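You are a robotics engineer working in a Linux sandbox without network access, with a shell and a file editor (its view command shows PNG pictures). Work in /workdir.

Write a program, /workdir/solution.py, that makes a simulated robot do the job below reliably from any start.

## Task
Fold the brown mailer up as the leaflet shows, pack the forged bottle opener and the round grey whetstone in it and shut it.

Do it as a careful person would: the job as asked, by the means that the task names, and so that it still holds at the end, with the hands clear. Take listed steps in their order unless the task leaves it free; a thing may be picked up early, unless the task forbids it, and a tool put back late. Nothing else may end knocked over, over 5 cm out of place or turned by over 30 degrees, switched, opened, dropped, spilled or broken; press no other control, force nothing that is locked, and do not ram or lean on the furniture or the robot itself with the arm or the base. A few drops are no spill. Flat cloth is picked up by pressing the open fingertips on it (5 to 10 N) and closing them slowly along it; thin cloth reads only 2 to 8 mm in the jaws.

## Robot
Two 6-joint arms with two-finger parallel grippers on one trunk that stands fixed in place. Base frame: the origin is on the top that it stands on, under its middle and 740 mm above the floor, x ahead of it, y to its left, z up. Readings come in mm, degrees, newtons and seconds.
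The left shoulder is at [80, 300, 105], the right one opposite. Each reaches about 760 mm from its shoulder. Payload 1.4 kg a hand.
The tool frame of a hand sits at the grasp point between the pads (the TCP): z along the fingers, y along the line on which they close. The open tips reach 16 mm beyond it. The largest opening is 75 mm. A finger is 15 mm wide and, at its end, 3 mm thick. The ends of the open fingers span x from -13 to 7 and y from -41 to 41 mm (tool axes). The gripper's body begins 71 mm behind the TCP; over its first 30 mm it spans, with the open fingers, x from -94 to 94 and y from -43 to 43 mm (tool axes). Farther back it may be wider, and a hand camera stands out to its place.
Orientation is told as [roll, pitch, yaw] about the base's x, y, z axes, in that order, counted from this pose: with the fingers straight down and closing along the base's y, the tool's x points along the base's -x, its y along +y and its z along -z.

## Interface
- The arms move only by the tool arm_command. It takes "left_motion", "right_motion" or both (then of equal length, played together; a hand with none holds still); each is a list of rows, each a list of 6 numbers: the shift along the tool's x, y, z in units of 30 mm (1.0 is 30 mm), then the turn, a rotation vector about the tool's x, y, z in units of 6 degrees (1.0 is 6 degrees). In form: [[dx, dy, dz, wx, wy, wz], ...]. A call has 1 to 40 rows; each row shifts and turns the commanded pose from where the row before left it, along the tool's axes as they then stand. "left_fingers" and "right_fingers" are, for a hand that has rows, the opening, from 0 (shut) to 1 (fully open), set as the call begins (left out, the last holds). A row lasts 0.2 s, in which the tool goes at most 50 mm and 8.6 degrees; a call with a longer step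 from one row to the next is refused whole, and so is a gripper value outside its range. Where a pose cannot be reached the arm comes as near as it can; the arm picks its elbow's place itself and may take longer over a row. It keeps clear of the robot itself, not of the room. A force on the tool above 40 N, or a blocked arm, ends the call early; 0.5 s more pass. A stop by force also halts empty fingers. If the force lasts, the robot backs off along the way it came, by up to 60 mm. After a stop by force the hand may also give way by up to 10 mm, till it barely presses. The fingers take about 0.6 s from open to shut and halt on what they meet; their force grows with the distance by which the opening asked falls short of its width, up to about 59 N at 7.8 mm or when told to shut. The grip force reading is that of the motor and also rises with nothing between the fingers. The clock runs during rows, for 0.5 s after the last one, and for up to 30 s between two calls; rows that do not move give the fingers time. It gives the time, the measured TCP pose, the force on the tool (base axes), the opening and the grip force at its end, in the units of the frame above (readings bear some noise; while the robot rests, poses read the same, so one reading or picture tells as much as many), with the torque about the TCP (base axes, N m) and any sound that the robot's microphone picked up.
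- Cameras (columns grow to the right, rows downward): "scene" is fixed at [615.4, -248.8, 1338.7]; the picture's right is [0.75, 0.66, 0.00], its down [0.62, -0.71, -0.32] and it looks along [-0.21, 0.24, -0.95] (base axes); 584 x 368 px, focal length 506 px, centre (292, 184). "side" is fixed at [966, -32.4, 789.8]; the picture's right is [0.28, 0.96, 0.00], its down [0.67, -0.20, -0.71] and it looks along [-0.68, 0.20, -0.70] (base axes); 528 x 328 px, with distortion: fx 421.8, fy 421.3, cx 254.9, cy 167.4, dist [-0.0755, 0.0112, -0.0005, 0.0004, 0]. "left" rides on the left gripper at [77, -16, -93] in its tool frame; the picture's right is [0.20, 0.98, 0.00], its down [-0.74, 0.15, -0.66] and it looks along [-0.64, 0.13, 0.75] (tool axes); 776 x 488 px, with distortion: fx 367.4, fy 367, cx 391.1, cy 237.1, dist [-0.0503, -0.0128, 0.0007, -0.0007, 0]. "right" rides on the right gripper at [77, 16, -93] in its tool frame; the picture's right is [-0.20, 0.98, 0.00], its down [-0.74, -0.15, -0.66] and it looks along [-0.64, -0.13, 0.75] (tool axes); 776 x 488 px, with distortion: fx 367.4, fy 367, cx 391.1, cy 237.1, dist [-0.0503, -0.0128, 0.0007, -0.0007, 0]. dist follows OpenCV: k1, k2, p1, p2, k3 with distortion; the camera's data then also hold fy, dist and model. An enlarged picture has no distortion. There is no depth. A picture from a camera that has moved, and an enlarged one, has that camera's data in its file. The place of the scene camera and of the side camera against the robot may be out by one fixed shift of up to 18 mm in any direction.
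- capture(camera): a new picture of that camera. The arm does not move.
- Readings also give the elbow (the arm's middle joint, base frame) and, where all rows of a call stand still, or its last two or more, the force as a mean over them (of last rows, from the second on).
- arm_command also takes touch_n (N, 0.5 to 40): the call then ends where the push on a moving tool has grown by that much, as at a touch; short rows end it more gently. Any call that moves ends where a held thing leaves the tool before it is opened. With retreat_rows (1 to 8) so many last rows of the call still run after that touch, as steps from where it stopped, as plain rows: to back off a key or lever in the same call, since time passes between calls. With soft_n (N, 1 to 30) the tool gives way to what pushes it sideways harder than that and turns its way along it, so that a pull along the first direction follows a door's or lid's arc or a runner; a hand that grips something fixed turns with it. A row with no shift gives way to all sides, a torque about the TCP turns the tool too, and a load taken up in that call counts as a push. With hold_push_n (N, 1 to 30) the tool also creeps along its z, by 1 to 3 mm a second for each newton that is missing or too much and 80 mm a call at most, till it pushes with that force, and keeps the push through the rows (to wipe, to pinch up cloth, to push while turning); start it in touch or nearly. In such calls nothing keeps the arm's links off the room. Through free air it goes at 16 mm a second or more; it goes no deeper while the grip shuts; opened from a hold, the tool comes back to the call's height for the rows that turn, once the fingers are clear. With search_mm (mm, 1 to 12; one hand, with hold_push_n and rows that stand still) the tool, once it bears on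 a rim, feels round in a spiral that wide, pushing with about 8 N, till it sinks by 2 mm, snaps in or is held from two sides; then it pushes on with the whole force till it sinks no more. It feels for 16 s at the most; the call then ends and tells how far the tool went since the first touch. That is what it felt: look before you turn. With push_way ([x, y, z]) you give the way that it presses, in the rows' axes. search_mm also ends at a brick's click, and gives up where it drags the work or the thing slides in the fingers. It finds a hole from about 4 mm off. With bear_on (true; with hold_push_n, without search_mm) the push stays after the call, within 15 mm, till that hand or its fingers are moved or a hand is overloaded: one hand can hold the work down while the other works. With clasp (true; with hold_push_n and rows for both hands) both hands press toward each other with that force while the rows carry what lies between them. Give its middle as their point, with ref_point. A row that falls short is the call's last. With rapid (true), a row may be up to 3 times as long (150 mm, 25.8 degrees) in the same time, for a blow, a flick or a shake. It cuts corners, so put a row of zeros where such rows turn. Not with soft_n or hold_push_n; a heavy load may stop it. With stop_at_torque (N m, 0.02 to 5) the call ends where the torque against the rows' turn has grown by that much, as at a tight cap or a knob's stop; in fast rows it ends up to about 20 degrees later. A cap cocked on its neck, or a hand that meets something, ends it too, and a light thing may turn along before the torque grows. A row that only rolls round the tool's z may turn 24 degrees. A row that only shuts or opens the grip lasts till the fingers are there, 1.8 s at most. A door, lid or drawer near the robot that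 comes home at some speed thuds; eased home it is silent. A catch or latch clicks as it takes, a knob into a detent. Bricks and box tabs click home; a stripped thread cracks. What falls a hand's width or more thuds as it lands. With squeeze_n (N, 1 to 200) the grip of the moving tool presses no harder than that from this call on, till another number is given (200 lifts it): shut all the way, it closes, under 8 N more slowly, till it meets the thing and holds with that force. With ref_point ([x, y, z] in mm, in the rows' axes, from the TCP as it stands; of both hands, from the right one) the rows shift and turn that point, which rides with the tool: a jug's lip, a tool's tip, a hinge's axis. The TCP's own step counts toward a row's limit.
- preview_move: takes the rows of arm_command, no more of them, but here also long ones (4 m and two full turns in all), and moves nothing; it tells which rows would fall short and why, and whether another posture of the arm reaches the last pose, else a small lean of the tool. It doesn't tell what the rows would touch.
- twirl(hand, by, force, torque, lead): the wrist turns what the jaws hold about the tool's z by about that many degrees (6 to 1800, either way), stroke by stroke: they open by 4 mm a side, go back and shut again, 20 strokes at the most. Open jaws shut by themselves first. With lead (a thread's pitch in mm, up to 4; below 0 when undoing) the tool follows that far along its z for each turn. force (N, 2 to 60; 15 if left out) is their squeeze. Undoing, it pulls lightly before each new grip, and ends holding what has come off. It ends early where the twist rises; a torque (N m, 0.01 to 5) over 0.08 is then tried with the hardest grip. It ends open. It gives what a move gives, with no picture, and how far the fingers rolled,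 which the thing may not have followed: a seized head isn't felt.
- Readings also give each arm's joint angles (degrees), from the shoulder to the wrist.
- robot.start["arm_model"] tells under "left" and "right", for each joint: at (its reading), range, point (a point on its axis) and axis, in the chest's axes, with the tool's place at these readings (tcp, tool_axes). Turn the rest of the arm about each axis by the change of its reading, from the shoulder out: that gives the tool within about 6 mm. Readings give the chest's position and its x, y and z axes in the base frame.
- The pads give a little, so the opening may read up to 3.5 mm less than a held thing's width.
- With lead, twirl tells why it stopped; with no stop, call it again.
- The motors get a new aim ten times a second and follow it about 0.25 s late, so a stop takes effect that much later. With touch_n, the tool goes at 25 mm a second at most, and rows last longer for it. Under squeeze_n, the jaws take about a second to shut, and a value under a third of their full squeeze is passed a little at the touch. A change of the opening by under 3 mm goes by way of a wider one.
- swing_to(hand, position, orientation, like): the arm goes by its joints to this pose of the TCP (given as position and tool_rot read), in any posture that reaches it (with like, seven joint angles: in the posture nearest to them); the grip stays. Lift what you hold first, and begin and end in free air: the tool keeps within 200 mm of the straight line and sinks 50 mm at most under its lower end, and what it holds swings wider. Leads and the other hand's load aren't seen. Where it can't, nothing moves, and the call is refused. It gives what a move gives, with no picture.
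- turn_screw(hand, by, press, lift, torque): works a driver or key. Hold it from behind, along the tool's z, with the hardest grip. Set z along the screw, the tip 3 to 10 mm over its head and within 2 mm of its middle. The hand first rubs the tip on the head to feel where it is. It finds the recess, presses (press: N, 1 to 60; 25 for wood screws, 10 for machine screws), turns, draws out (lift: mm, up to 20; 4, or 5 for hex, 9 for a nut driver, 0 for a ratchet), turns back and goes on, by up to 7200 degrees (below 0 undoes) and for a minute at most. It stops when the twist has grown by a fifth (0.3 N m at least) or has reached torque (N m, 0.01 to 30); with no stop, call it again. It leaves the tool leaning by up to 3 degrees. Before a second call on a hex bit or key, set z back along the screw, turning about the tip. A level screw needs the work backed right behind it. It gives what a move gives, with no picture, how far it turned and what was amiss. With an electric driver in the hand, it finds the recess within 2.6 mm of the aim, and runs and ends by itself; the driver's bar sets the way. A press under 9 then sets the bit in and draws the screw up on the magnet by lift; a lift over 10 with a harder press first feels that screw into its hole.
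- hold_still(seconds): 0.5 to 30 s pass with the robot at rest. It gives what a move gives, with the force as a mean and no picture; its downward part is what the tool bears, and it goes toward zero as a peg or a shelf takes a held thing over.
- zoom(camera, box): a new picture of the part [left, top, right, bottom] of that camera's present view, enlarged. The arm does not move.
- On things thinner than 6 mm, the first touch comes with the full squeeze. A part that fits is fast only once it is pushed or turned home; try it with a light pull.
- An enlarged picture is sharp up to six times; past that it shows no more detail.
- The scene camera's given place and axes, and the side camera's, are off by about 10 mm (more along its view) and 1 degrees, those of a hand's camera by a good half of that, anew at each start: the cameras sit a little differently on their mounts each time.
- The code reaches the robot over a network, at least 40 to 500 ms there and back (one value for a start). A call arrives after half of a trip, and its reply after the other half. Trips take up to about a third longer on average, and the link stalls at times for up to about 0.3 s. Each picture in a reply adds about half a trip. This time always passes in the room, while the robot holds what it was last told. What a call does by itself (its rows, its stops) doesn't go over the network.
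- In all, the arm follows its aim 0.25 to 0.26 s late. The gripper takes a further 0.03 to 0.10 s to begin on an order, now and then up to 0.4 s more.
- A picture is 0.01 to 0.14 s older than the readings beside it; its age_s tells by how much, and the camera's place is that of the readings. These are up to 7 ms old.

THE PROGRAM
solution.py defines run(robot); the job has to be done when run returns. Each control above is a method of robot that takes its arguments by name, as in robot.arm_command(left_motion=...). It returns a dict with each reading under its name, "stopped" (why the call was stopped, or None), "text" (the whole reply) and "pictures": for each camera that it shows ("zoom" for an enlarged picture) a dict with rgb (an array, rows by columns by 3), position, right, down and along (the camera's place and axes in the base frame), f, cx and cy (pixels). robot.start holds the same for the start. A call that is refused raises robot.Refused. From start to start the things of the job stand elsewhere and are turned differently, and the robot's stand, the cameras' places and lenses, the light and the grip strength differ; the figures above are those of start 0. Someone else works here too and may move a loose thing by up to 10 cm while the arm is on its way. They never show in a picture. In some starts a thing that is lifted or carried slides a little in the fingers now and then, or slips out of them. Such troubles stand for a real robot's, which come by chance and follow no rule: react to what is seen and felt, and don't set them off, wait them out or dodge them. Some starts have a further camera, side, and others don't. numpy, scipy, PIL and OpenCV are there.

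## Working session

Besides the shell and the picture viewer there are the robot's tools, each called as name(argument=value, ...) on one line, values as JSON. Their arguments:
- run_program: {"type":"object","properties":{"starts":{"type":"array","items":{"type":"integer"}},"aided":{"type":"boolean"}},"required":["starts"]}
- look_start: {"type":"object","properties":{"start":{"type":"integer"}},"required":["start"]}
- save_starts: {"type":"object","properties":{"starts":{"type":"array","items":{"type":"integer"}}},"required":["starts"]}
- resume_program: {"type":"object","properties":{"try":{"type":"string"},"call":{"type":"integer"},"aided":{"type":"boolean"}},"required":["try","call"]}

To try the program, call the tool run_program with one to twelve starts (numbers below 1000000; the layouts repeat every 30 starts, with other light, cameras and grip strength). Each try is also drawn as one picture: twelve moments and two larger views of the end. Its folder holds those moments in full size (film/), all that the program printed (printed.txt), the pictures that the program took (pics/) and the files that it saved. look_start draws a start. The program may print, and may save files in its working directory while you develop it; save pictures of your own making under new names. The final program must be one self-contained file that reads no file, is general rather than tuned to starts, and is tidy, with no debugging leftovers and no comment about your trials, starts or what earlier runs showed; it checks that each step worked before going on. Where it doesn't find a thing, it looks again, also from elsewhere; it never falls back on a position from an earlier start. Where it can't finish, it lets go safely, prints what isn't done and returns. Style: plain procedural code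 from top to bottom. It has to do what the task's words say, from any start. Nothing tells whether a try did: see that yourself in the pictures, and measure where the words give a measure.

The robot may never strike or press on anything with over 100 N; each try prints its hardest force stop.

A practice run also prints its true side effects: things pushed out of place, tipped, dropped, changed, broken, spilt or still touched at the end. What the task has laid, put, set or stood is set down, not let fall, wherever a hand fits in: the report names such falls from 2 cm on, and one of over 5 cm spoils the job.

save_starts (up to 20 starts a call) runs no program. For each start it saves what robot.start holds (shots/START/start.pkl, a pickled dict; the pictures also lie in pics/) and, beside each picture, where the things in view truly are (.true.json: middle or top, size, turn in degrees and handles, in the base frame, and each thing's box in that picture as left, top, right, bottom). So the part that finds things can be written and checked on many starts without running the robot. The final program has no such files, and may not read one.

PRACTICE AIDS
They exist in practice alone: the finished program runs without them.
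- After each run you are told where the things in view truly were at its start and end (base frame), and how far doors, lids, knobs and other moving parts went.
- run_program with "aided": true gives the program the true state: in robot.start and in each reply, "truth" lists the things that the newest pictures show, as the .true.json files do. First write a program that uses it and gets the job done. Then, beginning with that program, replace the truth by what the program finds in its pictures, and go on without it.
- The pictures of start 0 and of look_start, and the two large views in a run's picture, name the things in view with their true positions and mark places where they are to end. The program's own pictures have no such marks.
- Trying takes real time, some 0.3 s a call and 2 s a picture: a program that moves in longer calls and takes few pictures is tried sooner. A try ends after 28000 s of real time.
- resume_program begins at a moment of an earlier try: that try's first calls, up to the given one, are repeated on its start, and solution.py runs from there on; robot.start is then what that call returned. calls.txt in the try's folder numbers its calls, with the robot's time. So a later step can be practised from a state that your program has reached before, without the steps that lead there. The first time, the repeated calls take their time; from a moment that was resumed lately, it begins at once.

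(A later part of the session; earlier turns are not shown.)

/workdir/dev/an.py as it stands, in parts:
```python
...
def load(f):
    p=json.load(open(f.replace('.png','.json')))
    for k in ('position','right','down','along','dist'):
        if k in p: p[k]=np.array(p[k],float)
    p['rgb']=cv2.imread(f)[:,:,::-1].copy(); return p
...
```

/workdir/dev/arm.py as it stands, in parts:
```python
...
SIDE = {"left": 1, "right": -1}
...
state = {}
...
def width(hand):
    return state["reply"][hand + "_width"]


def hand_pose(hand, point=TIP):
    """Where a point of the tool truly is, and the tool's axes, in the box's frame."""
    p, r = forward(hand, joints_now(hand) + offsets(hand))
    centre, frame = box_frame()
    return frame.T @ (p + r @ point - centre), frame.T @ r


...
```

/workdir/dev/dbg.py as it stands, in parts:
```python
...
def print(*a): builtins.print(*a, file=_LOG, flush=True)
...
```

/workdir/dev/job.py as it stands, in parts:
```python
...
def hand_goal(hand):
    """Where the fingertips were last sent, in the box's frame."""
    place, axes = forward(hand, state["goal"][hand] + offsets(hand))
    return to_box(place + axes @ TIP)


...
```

```bash
cd /workdir; cat > dev/where.py <<'EOF'
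"""where.py RUN CALLS...: both tips in the believed box frame and their misses"""
import sys,glob,pickle
exec(''.join(open(f'/workdir/dev/{p}.py').read() for p in('model','fit','arm','see','job')))
np.set_printoptions(precision=0,suppress=True)
for d in sorted(glob.glob('/workdir/runs/%03d_*'%int(sys.argv[1])) if sys.argv[1].isdigit() else glob.glob('/workdir/runs/'+sys.argv[1])):
    for n,name,r,s in pickle.load(open(d+'/log.pkl','rb')):
        if str(n) in sys.argv[2:]:
            state.update(s); print(n,name,*[f"{h[0]} {hand_pose(h)[0]} off {hand_pose(h)[0]-hand_goal(h)} w{width(h):.0f} F{np.array(state['reply'][h+'_contact_force'])}" for h in SIDE])
EOF
python3 dev/where.py 53 259 260 261 262 266 279 283 286 300 301 302 303 306 310;  python3 - <<'EOF'
import cv2,numpy as np,glob
d='/workdir/runs/053_start26/'
cv2.imwrite('/workdir/tmp/s.png',np.hstack([cv2.imread(d+'fit_260.jpg'),cv2.imread(d+'fit_281.jpg')]))
EOF
```

```text
259 arm_command l [-95. -24.  87.] off [-1. -0. -0.] w32 F[0. 0. 1.] r [236.   1.  95.] off [ 1. -0. -0.] w0 F[-1. -1. -1.]
260 capture l [-102.  -22.   89.] off [-1. -0. -0.] w32 F[0. 0. 1.] r [229.   3.  95.] off [ 1. -0. -0.] w0 F[-1. -1. -1.]
261 arm_command l [-97. -25.  62.] off [-3. -1. -2.] w32 F[ 1. -1. 15.] r [229.   3.  95.] off [ 1. -0. -0.] w0 F[-0.  1. -1.]
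262 arm_command l [-97. -25.  62.] off [-3. -1. -2.] w32 F[-0. -0. 15.] r [126.   3. 212.] off [ 1. -2. -3.] w34 F[ 1. -1. -1.]
266 arm_command l [-92. -25.  62.] off [-2. -2. -2.] w32 F[ 0.  0. 15.] r [ 45.  17. 162.] off [-0. -2. -1.] w2 F[1. 1. 2.]
279 capture l [-91. -26.  61.] off [-1. -1. -3.] w32 F[-0.  0. 14.] r [129. -12. 209.] off [ 2. -1.  1.] w0 F[-1.  1. -2.]
283 arm_command l [-87. -28.  61.] off [-1. -2. -3.] w32 F[ 1.  0. 15.] r [132.  60. 119.] off [ 1. -4.  1.] w0 F[ 2. -0.  0.]
286 arm_command l [-88. -27.  61.] off [-2. -1. -3.] w32 F[ 0.  1. 14.] r [127.  30. 116.] off [3. 2. 2.] w0 F[ 3. -1.  3.]
300 arm_command l [-192.   -5.   95.] off [-2. -0. -0.] w32 F[-1. -0.  0.] r [ 95. -25.  86.] off [ 1. -1. -1.] w32 F[ 0. -1.  0.]
301 capture l [-190.   -6.   95.] off [-2. -0. -0.] w32 F[-1. -0.  0.] r [100. -20.  79.] off [ 1. -1. -1.] w32 F[ 0. -1.  0.]
302 arm_command l [-190.   -5.   95.] off [-2. -0. -0.] w32 F[-1.  0. -1.] r [142. -58.   9.] off [ 48. -34. -55.] w32 F[-2. -1.  0.]
303 arm_command l [-186.  -15.  149.] off [-1. -0. -1.] w0 F[ 0. -1. -1.] r [143. -58.   8.] off [ 49. -34. -56.] w32 F[ 0. -1.  0.]
306 arm_command l [-131.   52.  120.] off [-0. -4.  2.] w0 F[1. 1. 0.] r [152. -51.   8.] off [ 51. -32. -56.] w32 F[ 0. -1.  1.]
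310 arm_command l [-116.   12.  114.] off [ 1. -3.  4.] w0 F[-0. -0.  1.] r [153. -51.   8.] off [ 51. -32. -56.] w32 F[-1.  0.  1.]
```

View /workdir/tmp/s.png

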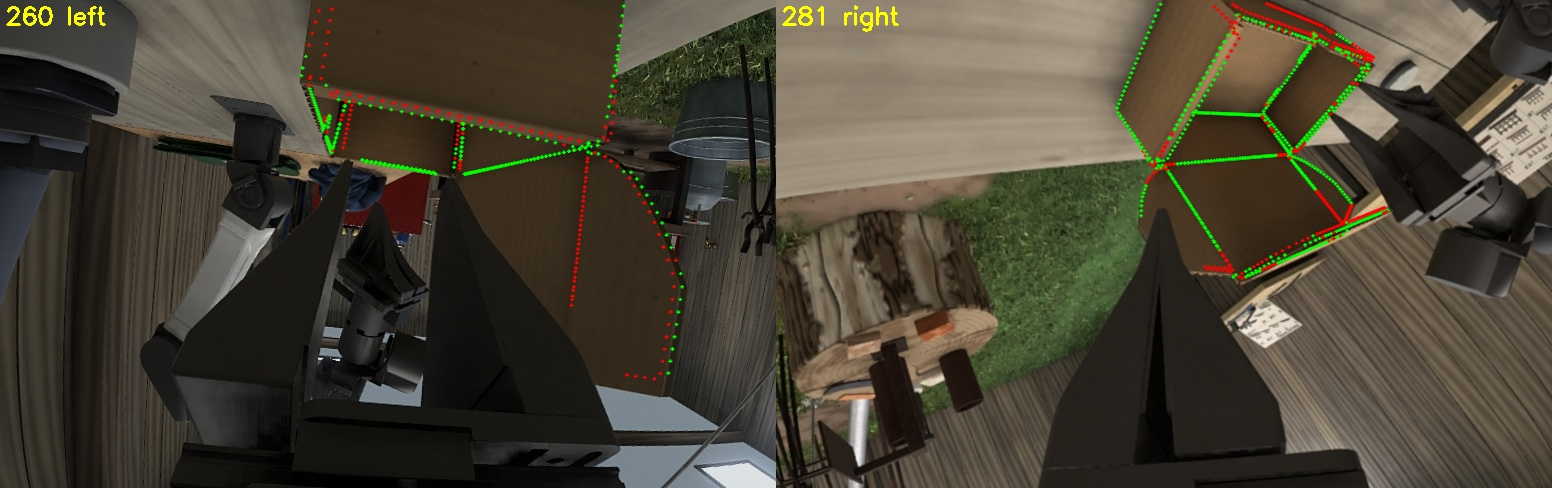

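```bash
cd /workdir; ls dev; wc -l dev/*.py; cat dev/pack.py; cat dev/e26.py
```

```text
an.py
arm.py
build.py
clear.py
dbg.py
dry.py
e1.py
e10.py
e11.py
e12.py
e13.py
e14.py
e15.py
e16.py
e17.py
e18.py
e19.py
e2.py
e20.py
e21.py
e22.py
e23.py
e24.py
e25.py
e26.py
e3.py
e4.py
e5.py
e6.py
e7.py
e8.py
e9.py
find.py
fit.py
fit_old.py
fold.py
ft.py
job.py
kin.py
last.sh
lib0.py
lid.sh
ll.sh
logs.sh
model.py
model_old.py
opt.py
pack.py
rep.py
see.py
selfc.py
selffit.py
sheet.py
sim.py
util.py
vt.py
where.py
    12 dev/an.py
   231 dev/arm.py
    28 dev/build.py
    34 dev/clear.py
    54 dev/dbg.py
    29 dev/dry.py
    22 dev/e1.py
    16 dev/e10.py
     4 dev/e11.py
     7 dev/e12.py
    15 dev/e13.py
    45 dev/e14.py
    26 dev/e15.py
     6 dev/e16.py
     5 dev/e17.py
    20 dev/e18.py
    11 dev/e19.py
    17 dev/e2.py
     6 dev/e20.py
    22 dev/e21.py
    22 dev/e22.py
    11 dev/e23.py
     4 dev/e24.py
    10 dev/e25.py
    17 dev/e26.py
    17 dev/e3.py
    30 dev/e4.py
    15 dev/e5.py
    13 dev/e6.py
    16 dev/e7.py
    21 dev/e8.py
    17 dev/e9.py
    77 dev/find.py
   130 dev/fit.py
   100 dev/fit_old.py
   270 dev/fold.py
    43 dev/ft.py
   218 dev/job.py
    24 dev/kin.py
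    98 dev/lib0.py
   131 dev/model.py
   133 dev/model_old.py
    37 dev/opt.py
   101 dev/pack.py
    12 dev/rep.py
   124 dev/see.py
    20 dev/selfc.py
    48 dev/selffit.py
     9 dev/sheet.py
   147 dev/sim.py
    27 dev/util.py
    24 dev/vt.py
     8 dev/where.py
  2584 total


def steady(s):
    """The hand on side s presses two fingertips on its side wall."""
    hold(s, [94 * s, -24, 65], posed(s, 54, 0, 0), 14, up=45, opening=32)


def crease_tuck(s):
    """Pinches the tuck and bends it forward, then sweeps it on toward the lid with a fingertip."""
    hand = HAND[s]

    def held(folds, away=0.0):
        place, panel = on_panel("tuck", folds, 45 * s, 233, -CARD / 2)
        axes = pointing(panel @ [-s, -1, 0], panel @ [s, -1, 0])
        return pose(place - away * axes[:, 2], axes)

    def behind(angle, off=3.0, push=0.0):
        *lean, lid = [np.interp(angle, (40, 70, 100, 130, 165), values) for values in ((35, 35, 38, 38, 34), (0, -5, -18, -25, -32), (20, 20, 15, 15, 15), (3, 16, 10, 0, -4))]
        place, panel = on_panel("tuck", {"lid": lid, "tuck": angle}, 35 * s, 254, off)
        return pose(place, posed(s, *lean), push=push * panel[:, 2])

    move(hand, [pose([170 * s, -10, 170], posed(s, 45, -15, 20)), pose([125 * s, 5, 215], posed(s, 48, -15, 10))], 34, step=25, turn=8)
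    doubt(2, 1)
    look(hand, {"back": 3, "lid": 3, "tuck": 3}); say("over", hand)
    move(hand, [held({}, 62), held({})], step=12); say("astride", hand); shot("astride", (500, -200, 300), (0, 0, 120))
    grip(hand, 0, 25)
    state["folds"]["back"] = 91
    move(hand, [held({"lid": 6, "tuck": a}) for a in range(0, 81, 16)], turn=5, rest=12); say("bent", hand); shot("bent", (500, -200, 300), (0, 0, 120))
    move(hand, [held({"lid": 3, "tuck": a}) for a in (60, 42)])
    grip(hand, 24)
    move(hand, [held({"lid": 3, "tuck": 42}, 65)], step=15)
    state["folds"].update(tuck=42, lid=0, back=88)
    move(hand, [behind(40, 45)], 0); 
    look(hand, {"back": 3, "lid": 4, "tuck": 8}); say("above", hand); shot("above", (500, -200, 300), (0, 0, 120))
    state["folds"]["back"] = 91
    move(hand, [behind(40, 14)] + [behind(a, 3, 1.2) for a in range(40, 101, 15)], step=10); say("100", hand); shot("100", (500, -200, 300), (0, 0, 120))
    for a in (115, 130, 145, 155):
        move(hand, [behind(a, 3, 2.5)], step=8); say("swept %d" % a, hand)
    call("hold_still", seconds=5); say("dwelt", hand); shot("dwelt", (500, -200, 300), (0, 0, 120))
    move(hand, [behind(a, 4) for a in (140, 120, 100)] + [behind(80, 10), pose([125 * s, -10, 205], posed(s, 45, -10, 20))], step=14)
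    state["folds"].update(tuck=88, back=88)
    look(hand, {"back": 3, "lid": 4, "tuck": 10}); say("tuck", hand)


def fold_wing(s):
    """Sweeps a wing of the lid nearly flat onto it, so that it stays square to it."""
    hand, name = HAND[s], "wing" + TAG[s]
    stance = [(55, 6, 50, 131, 0), (55, 4, 48, 130, 14), (57, 0, 35, 128, 16), (57, -16, 5, 127, 11), (39, -48, -8, 127, 2), (31, -63, -4, 127, -2), (30, -66, -3, 127, -4)]

    def behind(angle, off=3.0, push=0.0, shift=(0, 0, 0)):
        *lean, at, lid = [np.interp(angle, (0, 20, 45, 80, 120, 145, 165), values) for values in zip(*stance)]
        place, panel = on_panel(name, {name: angle, "lid": lid + fold("lid") * (angle < 10)}, s * at, 169, off)
        return pose(place + np.array(shift) * [s, 1, 1], posed(s, *lean), push=push * panel[:, 2])

    move(hand, [pose([185 * s, -15, 150], posed(s, 38, -8, 55))], 0, step=25, turn=8)
    doubt(2, 1)
    look(hand, {"back": 2, "lid": 4, name: 4}); say("beside", hand)
    move(hand, [behind(0, 12, 0, (32, 0, 8)), behind(0, 12)], step=15)
    for a in (0, 10, 20, 35, 50, 65, 80, 100, 120, 135, 150, 160):
        move(hand, [behind(a, 3, 1 + a / 160)], step=10); say("swept %d" % a, hand)
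    call("hold_still", seconds=8); say("dwelt", hand)
    move(hand, [behind(a, 4) for a in (150, 125, 100)] + [behind(80, 10), behind(75, 14, 0, (30, -5, 0))], step=14)
    move(hand, [pose([185 * s, -15, 150], posed(s, 38, -8, 55))], step=25, turn=8)
    state["folds"][name] = 92
    look(hand, {"lid": 6, name: 8}); say("wing", hand)


def shut_lid(s):
    """Draws the lid down with one finger, while the other bends the tuck in behind the front wall."""
    hand = HAND[s]

    def astride(lid, opening, up=0.0, force=0.0):
        axes = spin(X, np.interp(lid, (0, 50, 70), (0, 12, 22))) @ posed(s, 28, 0, 0)
        place = on_panel("lid", {"lid": lid}, 5 * s, 186, 0)[0]
        return pose(place + up * UP, axes, TIP + Y * np.sign(axes[1, 1]) * opening / 2, -force * UP)

    move(hand, [pose([90 * s, 10, 200], posed(s, 36, -5, 0))], 75, step=25, turn=8)
    doubt(3, 1.5)
    look(hand, {"back": 3, "lid": 4, "tuck": 6}); say("over", hand)
    move(hand, [astride(fold("lid") - 6, 75, 40), astride(fold("lid") - 6, 75)], step=12); shot("astride", (500, -200, 300), (0, 0, 100))
    state["folds"]["back"] = 91
    for a in (15, 30, 42, 52):
        move(hand, [astride(a, 75)], step=10); say("lid %d" % a, hand)
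    for opening in (55, 44, 37, 32):
        move(hand, [astride(52, opening)], opening, rest=1, squeeze_n=12); say("pinch", hand)
    shot("pinch", (500, -200, 300), (0, 0, 100))
    for a in (58, 64, 70):
        move(hand, [astride(a, 32)], step=5); say("lid %d" % a, hand)
    shot("in", (500, -200, 300), (0, 0, 100))
    move(hand, [astride(70, 70)], 70, rest=2, squeeze_n=200); say("opened", hand)
    for a in (78, 84, 90):
        move(hand, [astride(a, 70)], step=5); say("lid %d" % a, hand)
    for force in (4, 8, 14):
        move(hand, [astride(90, 70, 0, force)], step=5); say("press %d" % force, hand)
    shot("shut", (500, -200, 300), (0, 0, 100))
    mark("shut")
    withdraw(s, [10 * s, 0, 60], pose([120 * s, -10, 150], posed(s, 30, -8, 30)), end=False)
    state["folds"].update(lid=88, tuck=90)
    look(hand, {"lid": 10}); say("free", hand)
    call("hold_still", seconds=20)
    look(hand, {"lid": 10}); say("free", hand)
def trial():
    if 'SIM' in globals():
        state['belief'][:3]=SIM.box()[0]; state['folds']=SIM.folds(); travel({HAND[s]:[porch(s)] for s in HAND})
    grasp_wall(-1, 88)
    shift_mailer(-1, 0)
    let_go_wall(-1)
    move('left', [porch(-1)], step=25, turn=8)
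    mark("centred")
    for s in (1,-1):
        steady(-s)
        if s == 1:
            crease_tuck(s); mark("tuck")
        fold_wing(s)
        withdraw(-s, [-20*s, 0, 25])
        mark("wing"+TAG[s])
    move('left', [porch(-1)], step=25, turn=8)
    shut_lid(1)
```

```bash
cd /workdir; cat dev/arm.py dev/job.py
```

```text
# The arms: joint ranges, stiffness (N mm per radian) and link lengths.
SIDE = {"left": 1, "right": -1}
RANGE = np.array([[-148, 173], [-88, 118], [2, 175], [-88, 88], [2, 178], [-118, 118]], float)
STIFFNESS = np.array([80, 80, 80, 10, 10, 10]) * 1e3
UPPER, FORE, FORE_BEND, WRIST, TOOL = 264.0, 252.24, np.radians(13.76), 74.0, np.array([44.1, 0, 165.9])
UP, TIP = np.array([0, 0, 1.0]), np.array([0, 0, 16.0])
FINGER = [(16, -5, 5, 0, 2.5), (0, -13, 7, 0, 4.5), (-10, -24, 7, 0, 6.5), (-20, -35, 7, 0, 10),
          (-35, -52, 8, 0, 16.5), (-57, -85, 10, 0, 26)]
state = {}


def about(i, angle):
    """Rotation about the x, y or z axis, in radians."""
    m, j, k = np.eye(3), (i + 1) % 3, (i + 2) % 3
    m[j, j] = m[k, k] = np.cos(angle)
    m[k, j], m[j, k] = np.sin(angle), -np.sin(angle)
    return m


def turn_of(matrix):
    """Rotation vector in degrees."""
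    return np.degrees(Rotation.from_matrix(matrix).as_rotvec())


def forward(hand, joints):
    """Place and axes of the TCP."""
    s, q = SIDE[hand], np.radians(joints)
    a, b, c = q[1], q[1] + q[2] - FORE_BEND, q[1] + q[2] + q[3]
    swing = about(2, -s * q[0])
    wrist = swing @ [20 + UPPER * np.sin(a) + FORE * np.sin(b) + WRIST * np.sin(c), 0,
                     UPPER * np.cos(a) + FORE * np.cos(b) + WRIST * np.cos(c)] + [60, 300 * s, 105]
    axes = swing @ about(1, c) @ about(0, -s * (q[4] - np.pi / 2)) @ about(2, -s * q[5])
    return wrist + axes @ TOOL, axes


def inverse(hand, place, axes):
    """Joint angles for a pose of the TCP, and by how much they stay within reach."""
    s = SIDE[hand]
    w = place - axes @ TOOL - [60, 300 * s, 105]
    swing = np.arctan2(w[1], w[0])
    m = about(2, -swing) @ axes
    pitch = np.arctan2(m[0, 2], m[2, 2]) % (2 * np.pi)
    r, z = np.hypot(w[0], w[1]) - 20 - WRIST * np.sin(pitch), w[2] - WRIST * np.cos(pitch)
    bend = np.arccos(np.clip((r * r + z * z - UPPER ** 2 - FORE ** 2) / (2 * UPPER * FORE), -1, 1))
    lift = np.arctan2(r, z) - np.arctan2(FORE * np.sin(bend), UPPER + FORE * np.cos(bend))
    q = np.degrees([-s * swing, lift, bend + FORE_BEND, pitch - lift - bend - FORE_BEND,
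                    np.pi / 2 - s * np.arcsin(np.clip(-m[1, 2], -1, 1)), -s * np.arctan2(m[1, 0], m[1, 1])])
    return q, min(np.min(q - RANGE[:, 0]), np.min(RANGE[:, 1] - q), UPPER + FORE - np.hypot(r, z))


def jacobian(hand, joints, point):
    """Shift of a point of the tool (mm) and the tool's turn (degrees) for one degree of each joint."""
    place, axes = forward(hand, joints)
    columns = []
    for step in np.eye(6) * 0.01:
        p, r = forward(hand, joints + step)
        d = r @ axes.T
        columns.append(np.r_[p + r @ point - place - axes @ point, np.degrees([d[2, 1], d[0, 2], d[1, 0]])] / 0.01)
    return np.array(columns).T


def call(name, **arguments):
    """One call to the robot; keeps the newest readings."""
    reply = getattr(state["robot"], name)(**arguments)
    if "left_position" in reply:
        state["reply"] = reply
    return reply


def joints_read(hand):
    return np.delete(np.array(state["reply"][hand + "_joint angles"], float), 2)


def joints_now(hand):
    """The joint readings, refined by the pose reading."""
    reply = state["reply"]
    axes = Rotation.from_euler("xyz", reply[hand + "_tool_rot"], degrees=True).as_matrix() @ np.diag([-1.0, 1, -1])
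    q = joints_read(hand)
    p, r = forward(hand, q)
    slope = jacobian(hand, q, np.zeros(3))
    miss = np.r_[reply[hand + "_position"] - p, turn_of(axes @ r.T)]
    weight = np.diag([1, 1, 1, 4, 4, 4]) / 0.3 ** 2
    return q + np.linalg.solve(slope.T @ weight @ slope + np.eye(6) / 0.12 ** 2, slope.T @ weight @ miss)


def offsets(hand):
    """By how much the true joint angles differ from their readings."""
    return state["belief"][3:9] if hand == "left" else state["belief"][9:15]


def box_frame():
    x, y, yaw = state["belief"][:3]
    return np.array([x, y, 0.0]), spin(UP, yaw)


def width(hand):
    return state["reply"][hand + "_width"]


def hand_pose(hand, point=TIP):
    """Where a point of the tool truly is, and the tool's axes, in the box's frame."""
    p, r = forward(hand, joints_now(hand) + offsets(hand))
    centre, frame = box_frame()
    return frame.T @ (p + r @ point - centre), frame.T @ r


def pose(place, axes, point=TIP, push=(0, 0, 0)):
    """A waypoint in the box's frame: that point of the tool at that place, pushing with that force."""
    return np.array(place, float), axes, np.array(point, float), np.array(push, float)


def pointing(z, x):
    """Tool axes with the fingers along z and the camera's side toward x."""
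    z = unit(z)
    x = unit(np.array(x, float) - z * np.dot(x, z))
    return np.stack([x, np.cross(z, x), z], 1)


def solve(hand, waypoint):
    """Joint readings at a waypoint, the extra aim that gives its push, and the room left in reach."""
    place, axes, point, push = waypoint
    centre, frame = box_frame()
    q, room = inverse(hand, centre + frame @ (place - axes @ point), frame @ axes)
    extra = np.zeros(6)
    if push.any():
        extra = np.degrees(np.degrees(jacobian(hand, q, point)[:3].T @ (frame @ push)) / STIFFNESS)
    q = q - offsets(hand)
    return q, extra, min(room, inverse(hand, *forward(hand, q + extra))[1])


def trace(hand, waypoints, step, turn):
    """Joint goals and extra aims, one for each row, along straight lines through the waypoints."""
    p, r = forward(hand, state["goal"][hand] + offsets(hand))
    centre, frame = box_frame()
    p, r, had, out = frame.T @ (p - centre), frame.T @ r, state["extra"][hand], []
    for place, axes, point, push in waypoints:
        start, rotation = p + r @ point, turn_of(axes @ r.T)
        extra = solve(hand, (place, axes, point, push))[1]
        count = int(np.ceil(max(np.linalg.norm(place - start) / step, np.linalg.norm(rotation) / turn,
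                                np.abs(extra - had).max() / 2.5, 1)))
        for t in np.arange(1, count + 1) / count:
            between = Rotation.from_rotvec(np.radians(rotation * t)).as_matrix() @ r
            q, _, room = solve(hand, pose(start + t * (place - start), between, point))
            if room < 0:
                raise Stuck("the %s arm cannot reach its way" % hand)
            out.append((q, had + t * (extra - had)))
        p, r, had = place - axes @ point, axes, extra
    return out


def take_stock(hand):
    """Takes the measured pose as the commanded one, as the robot does at the start and after a stop."""
    q = joints_now(hand)
    state["goal"][hand], state["aim"][hand] = q, forward(hand, q)
    state["extra"][hand], state["lead"][hand] = np.zeros(6), np.zeros(6)


def play(plans, fingers=None, rest=0, **options):
    """Runs joint goals on one or both arms, leading each joint by its friction."""
    fingers, count = fingers or {}, max(len(plan) for plan in plans.values())
    aims = {}
    for hand, plan in plans.items():
        plan = plan or [(state["goal"][hand], state["extra"][hand])]
        at, lead, aims[hand] = joints_now(hand), state["lead"][hand], []
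        if state["extra"][hand].any():
            at = state["goal"][hand]
        for q, extra in plan + plan[-1:] * (max(count, 1) - len(plan)):
            moving = np.abs(q - at) > 0.1
            lead = np.where(moving, np.sign(q - at), lead)
            at = np.where(moving, q, at)
            aims[hand].append(np.clip(q + extra + lead * state["slack"][hand] + state["bias"][hand],
                                      RANGE[:, 0] + 0.5, RANGE[:, 1] - 0.5))
        state["goal"][hand], state["extra"][hand], state["lead"][hand] = *plan[-1], lead
    rows = {hand: [] for hand in plans}
    for i in range(max(count, 1)):
        ends = {hand: forward(hand, aims[hand][i]) for hand in plans}
        parts = max(int(max(np.linalg.norm(ends[h][0] - state["aim"][h][0]) / 48,
                            np.linalg.norm(turn_of(state["aim"][h][1].T @ ends[h][1])) / 8.4)) + 1 for h in plans)
        for hand in plans:
            (p, r), (p1, r1) = state["aim"][hand], ends[hand]
            rotation = turn_of(r.T @ r1) / parts
            for _ in range(parts):
                rows[hand].append([float(v) for v in np.r_[r.T @ (p1 - p) / parts / 30, rotation / 6]])
                r = r @ Rotation.from_rotvec(np.radians(rotation)).as_matrix()
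            state["aim"][hand] = ends[hand]
    for hand in plans:
        rows[hand] += [[0.0] * 6] * rest
    for first in range(0, len(rows[hand]), 40):
        arguments = {h + "_motion": rows[h][first:first + 40] for h in plans}
        arguments.update({h + "_fingers": float(np.clip(mm / 75, 0, 1)) for h, mm in fingers.items()})
        reply = call("arm_command", **arguments, **options)
        if reply["stopped"] or "out of reach" in reply["text"]:
            for hand in plans:
                take_stock(hand)
            if "left the tool" not in (reply["stopped"] or ""):
                raise Stuck("a move was stopped: %s" % (reply["stopped"] or "out of reach"))
            done = min(min(range(len(plan)), key=lambda i: np.abs(plan[i][0] - state["goal"][hand]).max(), default=0)
                       for hand, plan in plans.items())
            return play({hand: plan[done:] for hand, plan in plans.items()}, fingers, rest, **options)


def move(hand, waypoints, opening=None, step=20, turn=6, rest=0, **options):
    """Moves one hand along straight lines; step and turn are those of a row of 0.2 s."""
    play({hand: trace(hand, waypoints, step, turn)}, None if opening is None else {hand: opening}, rest, **options)


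def swing(goals, fingers=None):
    """Moves hands through free air to lists of joint angles."""
    plans = {}
    for hand, stations in goals.items():
        q, plans[hand] = state["goal"][hand], []
        for goal in np.array(stations, float):
            count = int(np.abs((goal - q) / [5, 5, 6, 7, 7, 8]).max()) + 2
            plans[hand] += [(q + (goal - q) * t, np.zeros(6)) for t in np.arange(1, count + 1) / count]
            q = goal
    play(plans, fingers)


def travel(waypoints, fingers=None):
    """Moves hands through free air, joint by joint."""
    goals = {hand: [solve(hand, waypoint) for waypoint in way] for hand, way in waypoints.items()}
    for hand, way in goals.items():
        if min(room for _, _, room in way) < 0:
            raise Stuck("the %s arm cannot reach its goal" % hand)
    swing({hand: [q for q, _, _ in way] for hand, way in goals.items()}, fingers)


class Stuck(Exception):
    """A step that cannot be done."""


# Where the mailer is folded (x, y, yaw), and where its middle is kept while it is turned there.
BENCH, TURNING_SPOT, MIDDLE = np.array([230.0, 4, -90]), np.array([236.0, 4]), np.array([0, 40.0, 0])
ALOFT = [0, -5, 62, 70, 90, 0]
HAND = {1: "right", -1: "left"}
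TAG = {1: "+", -1: "-"}
X, Y = np.array([1.0, 0, 0]), np.array([0, 1.0, 0])


def to_box(point):
    centre, frame = box_frame()
    return frame.T @ (np.array(point, float) - centre)


def hand_goal(hand):
    """Where the fingertips were last sent, in the box's frame."""
    place, axes = forward(hand, state["goal"][hand] + offsets(hand))
    return to_box(place + axes @ TIP)


def wrapped(degrees):
    return (degrees + 180) % 360 - 180


def leaning(toward, tilt, camera):
    """Tool axes with the hand leaning that way from upright, and its camera on the given side."""
    return spin(np.cross(UP, toward), tilt) @ pointing(-UP, camera)


def posed(s, out, back, camera):
    """Tool axes of the hand on side s, leaning outward and toward the lid; its camera is outward (0) or in front (90)."""
    lean = np.array([s * out, back, 1e-9])
    return leaning(lean * [1, 1, 0] + 1e-9 * X, np.hypot(out, back), spin(UP, -s * camera) @ X * s)


def facing(hand, place, tilt=12, roll=60):
    """Tool axes at a place for a hand that leans toward its own shoulder, its camera rolled aside."""
    back = unit((to_box([60, 300 * SIDE[hand], 0]) - place) * [1, 1, 0])
    return leaning(back, tilt, spin(UP, roll * SIDE[hand]) @ back)


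def both(waypoints, step=20, turn=6, **options):
    """Moves several hands at once along straight lines."""
    play({hand: trace(hand, way, step, turn) for hand, way in waypoints.items()}, **options)


def grip(hand, opening, squeeze=200, rest=2):
    play({hand: []}, {hand: opening}, rest, squeeze_n=squeeze)


def lift(*hands, by=40):
    """Takes the strain out of the arms where they stand, then lifts the hands."""
    ways = {}
    for hand in hands:
        place, axes = hand_pose(hand)
        ways[hand] = [pose(place, axes, push=(0, 0, -4))] if state["extra"][hand].any() else []
        ways[hand] += [pose(place + 4 * UP, axes), pose(place + by * UP, axes)]
    both(ways, step=12)


def bear_down(spots, force):
    """Sets fingertips on the card: {hand: (place, axes)}."""
    both({hand: [pose(place + 12 * UP, axes)] for hand, (place, axes) in spots.items()})
    both({hand: [pose(place - UP, axes), pose(place - UP, axes, push=-force * UP)] for hand, (place, axes) in spots.items()}, step=5)


def rise():
    """Takes both hands straight up, above all that stands on the table, and ahead of their shoulders."""
    ways = {}
    for hand in SIDE:
        place, axes = hand_pose(hand)
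        back = facing(hand, place, 0, 0)[:, 0]
        ways[hand] = [pose([*place[:2], z], spin(np.cross(UP, back), tilt) @ axes) for z, tilt in ((140, 8), (220, 24), (320, 44))]
    both(ways, step=30)
    swing({hand: [ALOFT] for hand in SIDE})


def on_card(point, margin=14):
    ring = point[:2] + margin * np.array([(np.cos(a), np.sin(a)) for a in np.arange(12) * np.pi / 6] + [(0, 0)])
    return np.any([inside(name, ring, 0.1) for name in NAMES], 0).all()


def slide(grips, goal):
    """Slides the flat mailer toward (x, y, yaw) under one fingertip or two: {hand: point of the card}."""
    force, creep = 8.0, 1.2
    bear_down({hand: (p, facing(hand, p)) for hand, p in grips.items()}, force)
    middle, angle = np.mean(list(grips.values()), 0), wrapped(goal[2] - state["belief"][2])
    shift = to_box([*goal[:2], 0] + spin(UP, goal[2]) @ middle) - middle
    count = int(max(np.linalg.norm(shift) / 14, abs(angle) / 4)) + 2
    ways = {}
    for hand, p in grips.items():
        path = [middle + t * shift + spin(UP, t * angle) @ (p - middle) - UP for t in np.linspace(0, creep, count + 1)]
        ways[hand] = [pose(b, facing(hand, b), push=force * (0.5 * unit(b - a + 1e-6) - UP)) for a, b in zip(path, path[1:])]
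    both(ways, step=50, turn=30)
    lift(*grips)
    state["belief"][:3] = goal
    find_flat(grips)


def find_flat(hands):
    """Finds the flat mailer again near where it was thought to be, under these hands."""
    expected = state["belief"][:3].copy()
    for camera in ["scene", *hands]:
        found, _ = find_blank(picture(camera), expected, 130, expected[2] + np.arange(-40, 41, 2))
        if found is not None:
            state["belief"][:3] = found + (state["scene error"] if camera == "scene" else 0)
            doubt(12, 3)
            if any(look(hand, reaches=WIDE, share=0.55) for hand in hands):
                if camera == "scene":
                    state["scene error"] = state["belief"][:3] - found
                return
    raise Stuck("the mailer is not where it was expected")


def hover(grips):
    """Brings hands over points of the flat card, looks, and shuts the fingers."""
    known = {hand: hand in state["calibrated"] for hand in grips}
    travel({hand: [pose(p + 45 * UP, facing(hand, p))] for hand, p in grips.items()}, {hand: 0 if known[hand] else 75 for hand in grips})
    state["calibrated"] |= {hand for hand in grips if not known[hand] and find_mount(hand)}
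    if not any([look(hand, reaches=WIDE, share=0.55) for hand in grips]):
        find_flat(grips)
    if not all(known.values()):
        play({hand: [] for hand in grips}, {hand: 0 for hand in grips}, 2)


WIDE = (40, 24, 12, 6, 4, 3)


def spot_for(yaw):
    """The mailer's place when its middle is on the turning spot."""
    return np.r_[TURNING_SPOT - (spin(UP, yaw) @ MIDDLE)[:2], yaw]


def elbow_room(hand, point):
    """How freely a hand works at a point: neither too near the robot nor too far from it."""
    reach = np.linalg.norm(to_box([60, 300 * SIDE[hand], 0]) - point)
    return min(reach - 200, 520 - reach, np.linalg.norm(to_box([10, 0, 0]) - point) - 160, 60)


def place_mailer():
    """Slides the flat mailer in front of the robot and turns its lid away from it."""
    for _ in range(12):
        miss = BENCH - state["belief"][:3]
        miss[2] = wrapped(miss[2])
        goal = spot_for(state["belief"][2])
        if np.linalg.norm(miss[:2]) < 14 and abs(miss[2]) < 4:
            return
        if np.linalg.norm(goal[:2] - state["belief"][:2]) > (35 if abs(miss[2]) > 20 else 65):
            options = [(hand, np.array([x, y, CARD])) for hand in SIDE for x in (-75, 0, 75) for y in (-85, -20, 40, 90, 160)]
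            hand, point = max(options, key=lambda option: elbow_room(*option) - np.linalg.norm(option[1] - MIDDLE) / 4)
            grips = {hand: point}
            swing({other: [ALOFT] for other in SIDE if other != hand})
        elif abs(miss[2]) > 20:
            stroke = miss[2] / np.ceil((abs(miss[2]) - 8) / 55)
            across = spin(UP, 90 - 0.58 * stroke - state["belief"][2]) @ X * 125
            middles = sorted((np.array([x, y, CARD]) for x in range(-40, 41, 5) for y in range(-10, 81, 5)), key=lambda p: np.linalg.norm(p - MIDDLE))
            middle = next(p for p in middles if on_card(p + across) and on_card(p - across))
            grips, goal = {"left": middle + across, "right": middle - across}, spot_for(state["belief"][2] + stroke)
        else:
            grips, goal = {HAND[s]: np.array([128.0 * s, 35, CARD]) for s in HAND}, BENCH
        hover(grips)
        slide(grips, goal)
        say("slid")
    raise Stuck("the mailer would not slide into place")


def fold(name):
    return state["folds"].get(name, 0.0)


def on_panel(name, folds, x, y, off=0.0):
    """The point that lies that far off a panel's outer face, and the panel's axes, at these folds."""
    turns, shifts = panel_frames({**state["folds"], **folds})
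    i = NAMES.index(name)
    return turns[i] @ [x, y, -off] + shifts[i], turns[i]


def prise():
    """Lifts the front wall off the table: one finger pins the base, the other holds the wall's edge by friction."""
    hand, flat, length, peak = "right", leaning(X, 12, X), 58.6, 58
    side = np.sign(flat[1, 1])

    def rolled(roll, opening, back=0, force=0):
        axes = spin(-X, roll) @ flat
        return pose([45, inset - 52.5, CARD - 1] - back * axes[:, 2], axes, TIP + side * opening / 2 * Y, -force * UP)

    def edge(angle):
        run, rise = inset + length * np.cos(np.radians(angle)), length * np.sin(np.radians(angle))
        return np.hypot(run, rise), np.degrees(np.arctan2(rise, run))

    for attempt in range(3):
        angle = max(fold("front"), 0)
        if angle >= 24:
            break
        inset = np.sqrt(70.5 ** 2 - (length * np.sin(np.radians(angle))) ** 2) - length * np.cos(np.radians(angle))
        (span, slope), (end_span, end_slope) = edge(angle), edge(peak)
        start = max(slope - 10, min(slope / 3, 3) - 4)
        end, narrow = start + end_slope - slope, np.cos(np.radians(slope - start))
        if attempt == 0:
            travel({hand: [rolled(start, 75, 70), rolled(start, 75, 25)]}, {hand: 75})
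            look(hand, {"front": 8})
        move(hand, [rolled(start, 75, 25), rolled(start, 75, 8)], step=10)
        look(hand, {"front": 8})
        move(hand, [rolled(start, 75), rolled(start, 75, 0, 10)], step=5)
        say("  landed %.1f" % start, hand)
        move(hand, [rolled(start, span * narrow, 0, 10)], 45, rest=6, squeeze_n=11)
        say("  pinched %.1f" % (span * narrow), hand)
        move(hand, [rolled(start, span * narrow, 0, 20)], rest=1)
        for k in (0.25, 0.5, 0.75, 1):
            move(hand, [rolled(start + k * (end - start), (span + k * k * (end_span - span)) * narrow, 0, 20)], turn=3.5)
            say("  rolled %.1f" % (end_span * narrow), hand)
        move(hand, [rolled(end, 75, 0, 15)], 75, rest=1, squeeze_n=200)
        move(hand, [rolled(end, 75, -1, 3), rolled(end - 10, 75, 25)], step=10)
        doubt(2, 1)
        state["folds"]["front"] = max(fold("front"), 14)
        look(hand, {"front": 12})
    say("prised", hand)
```

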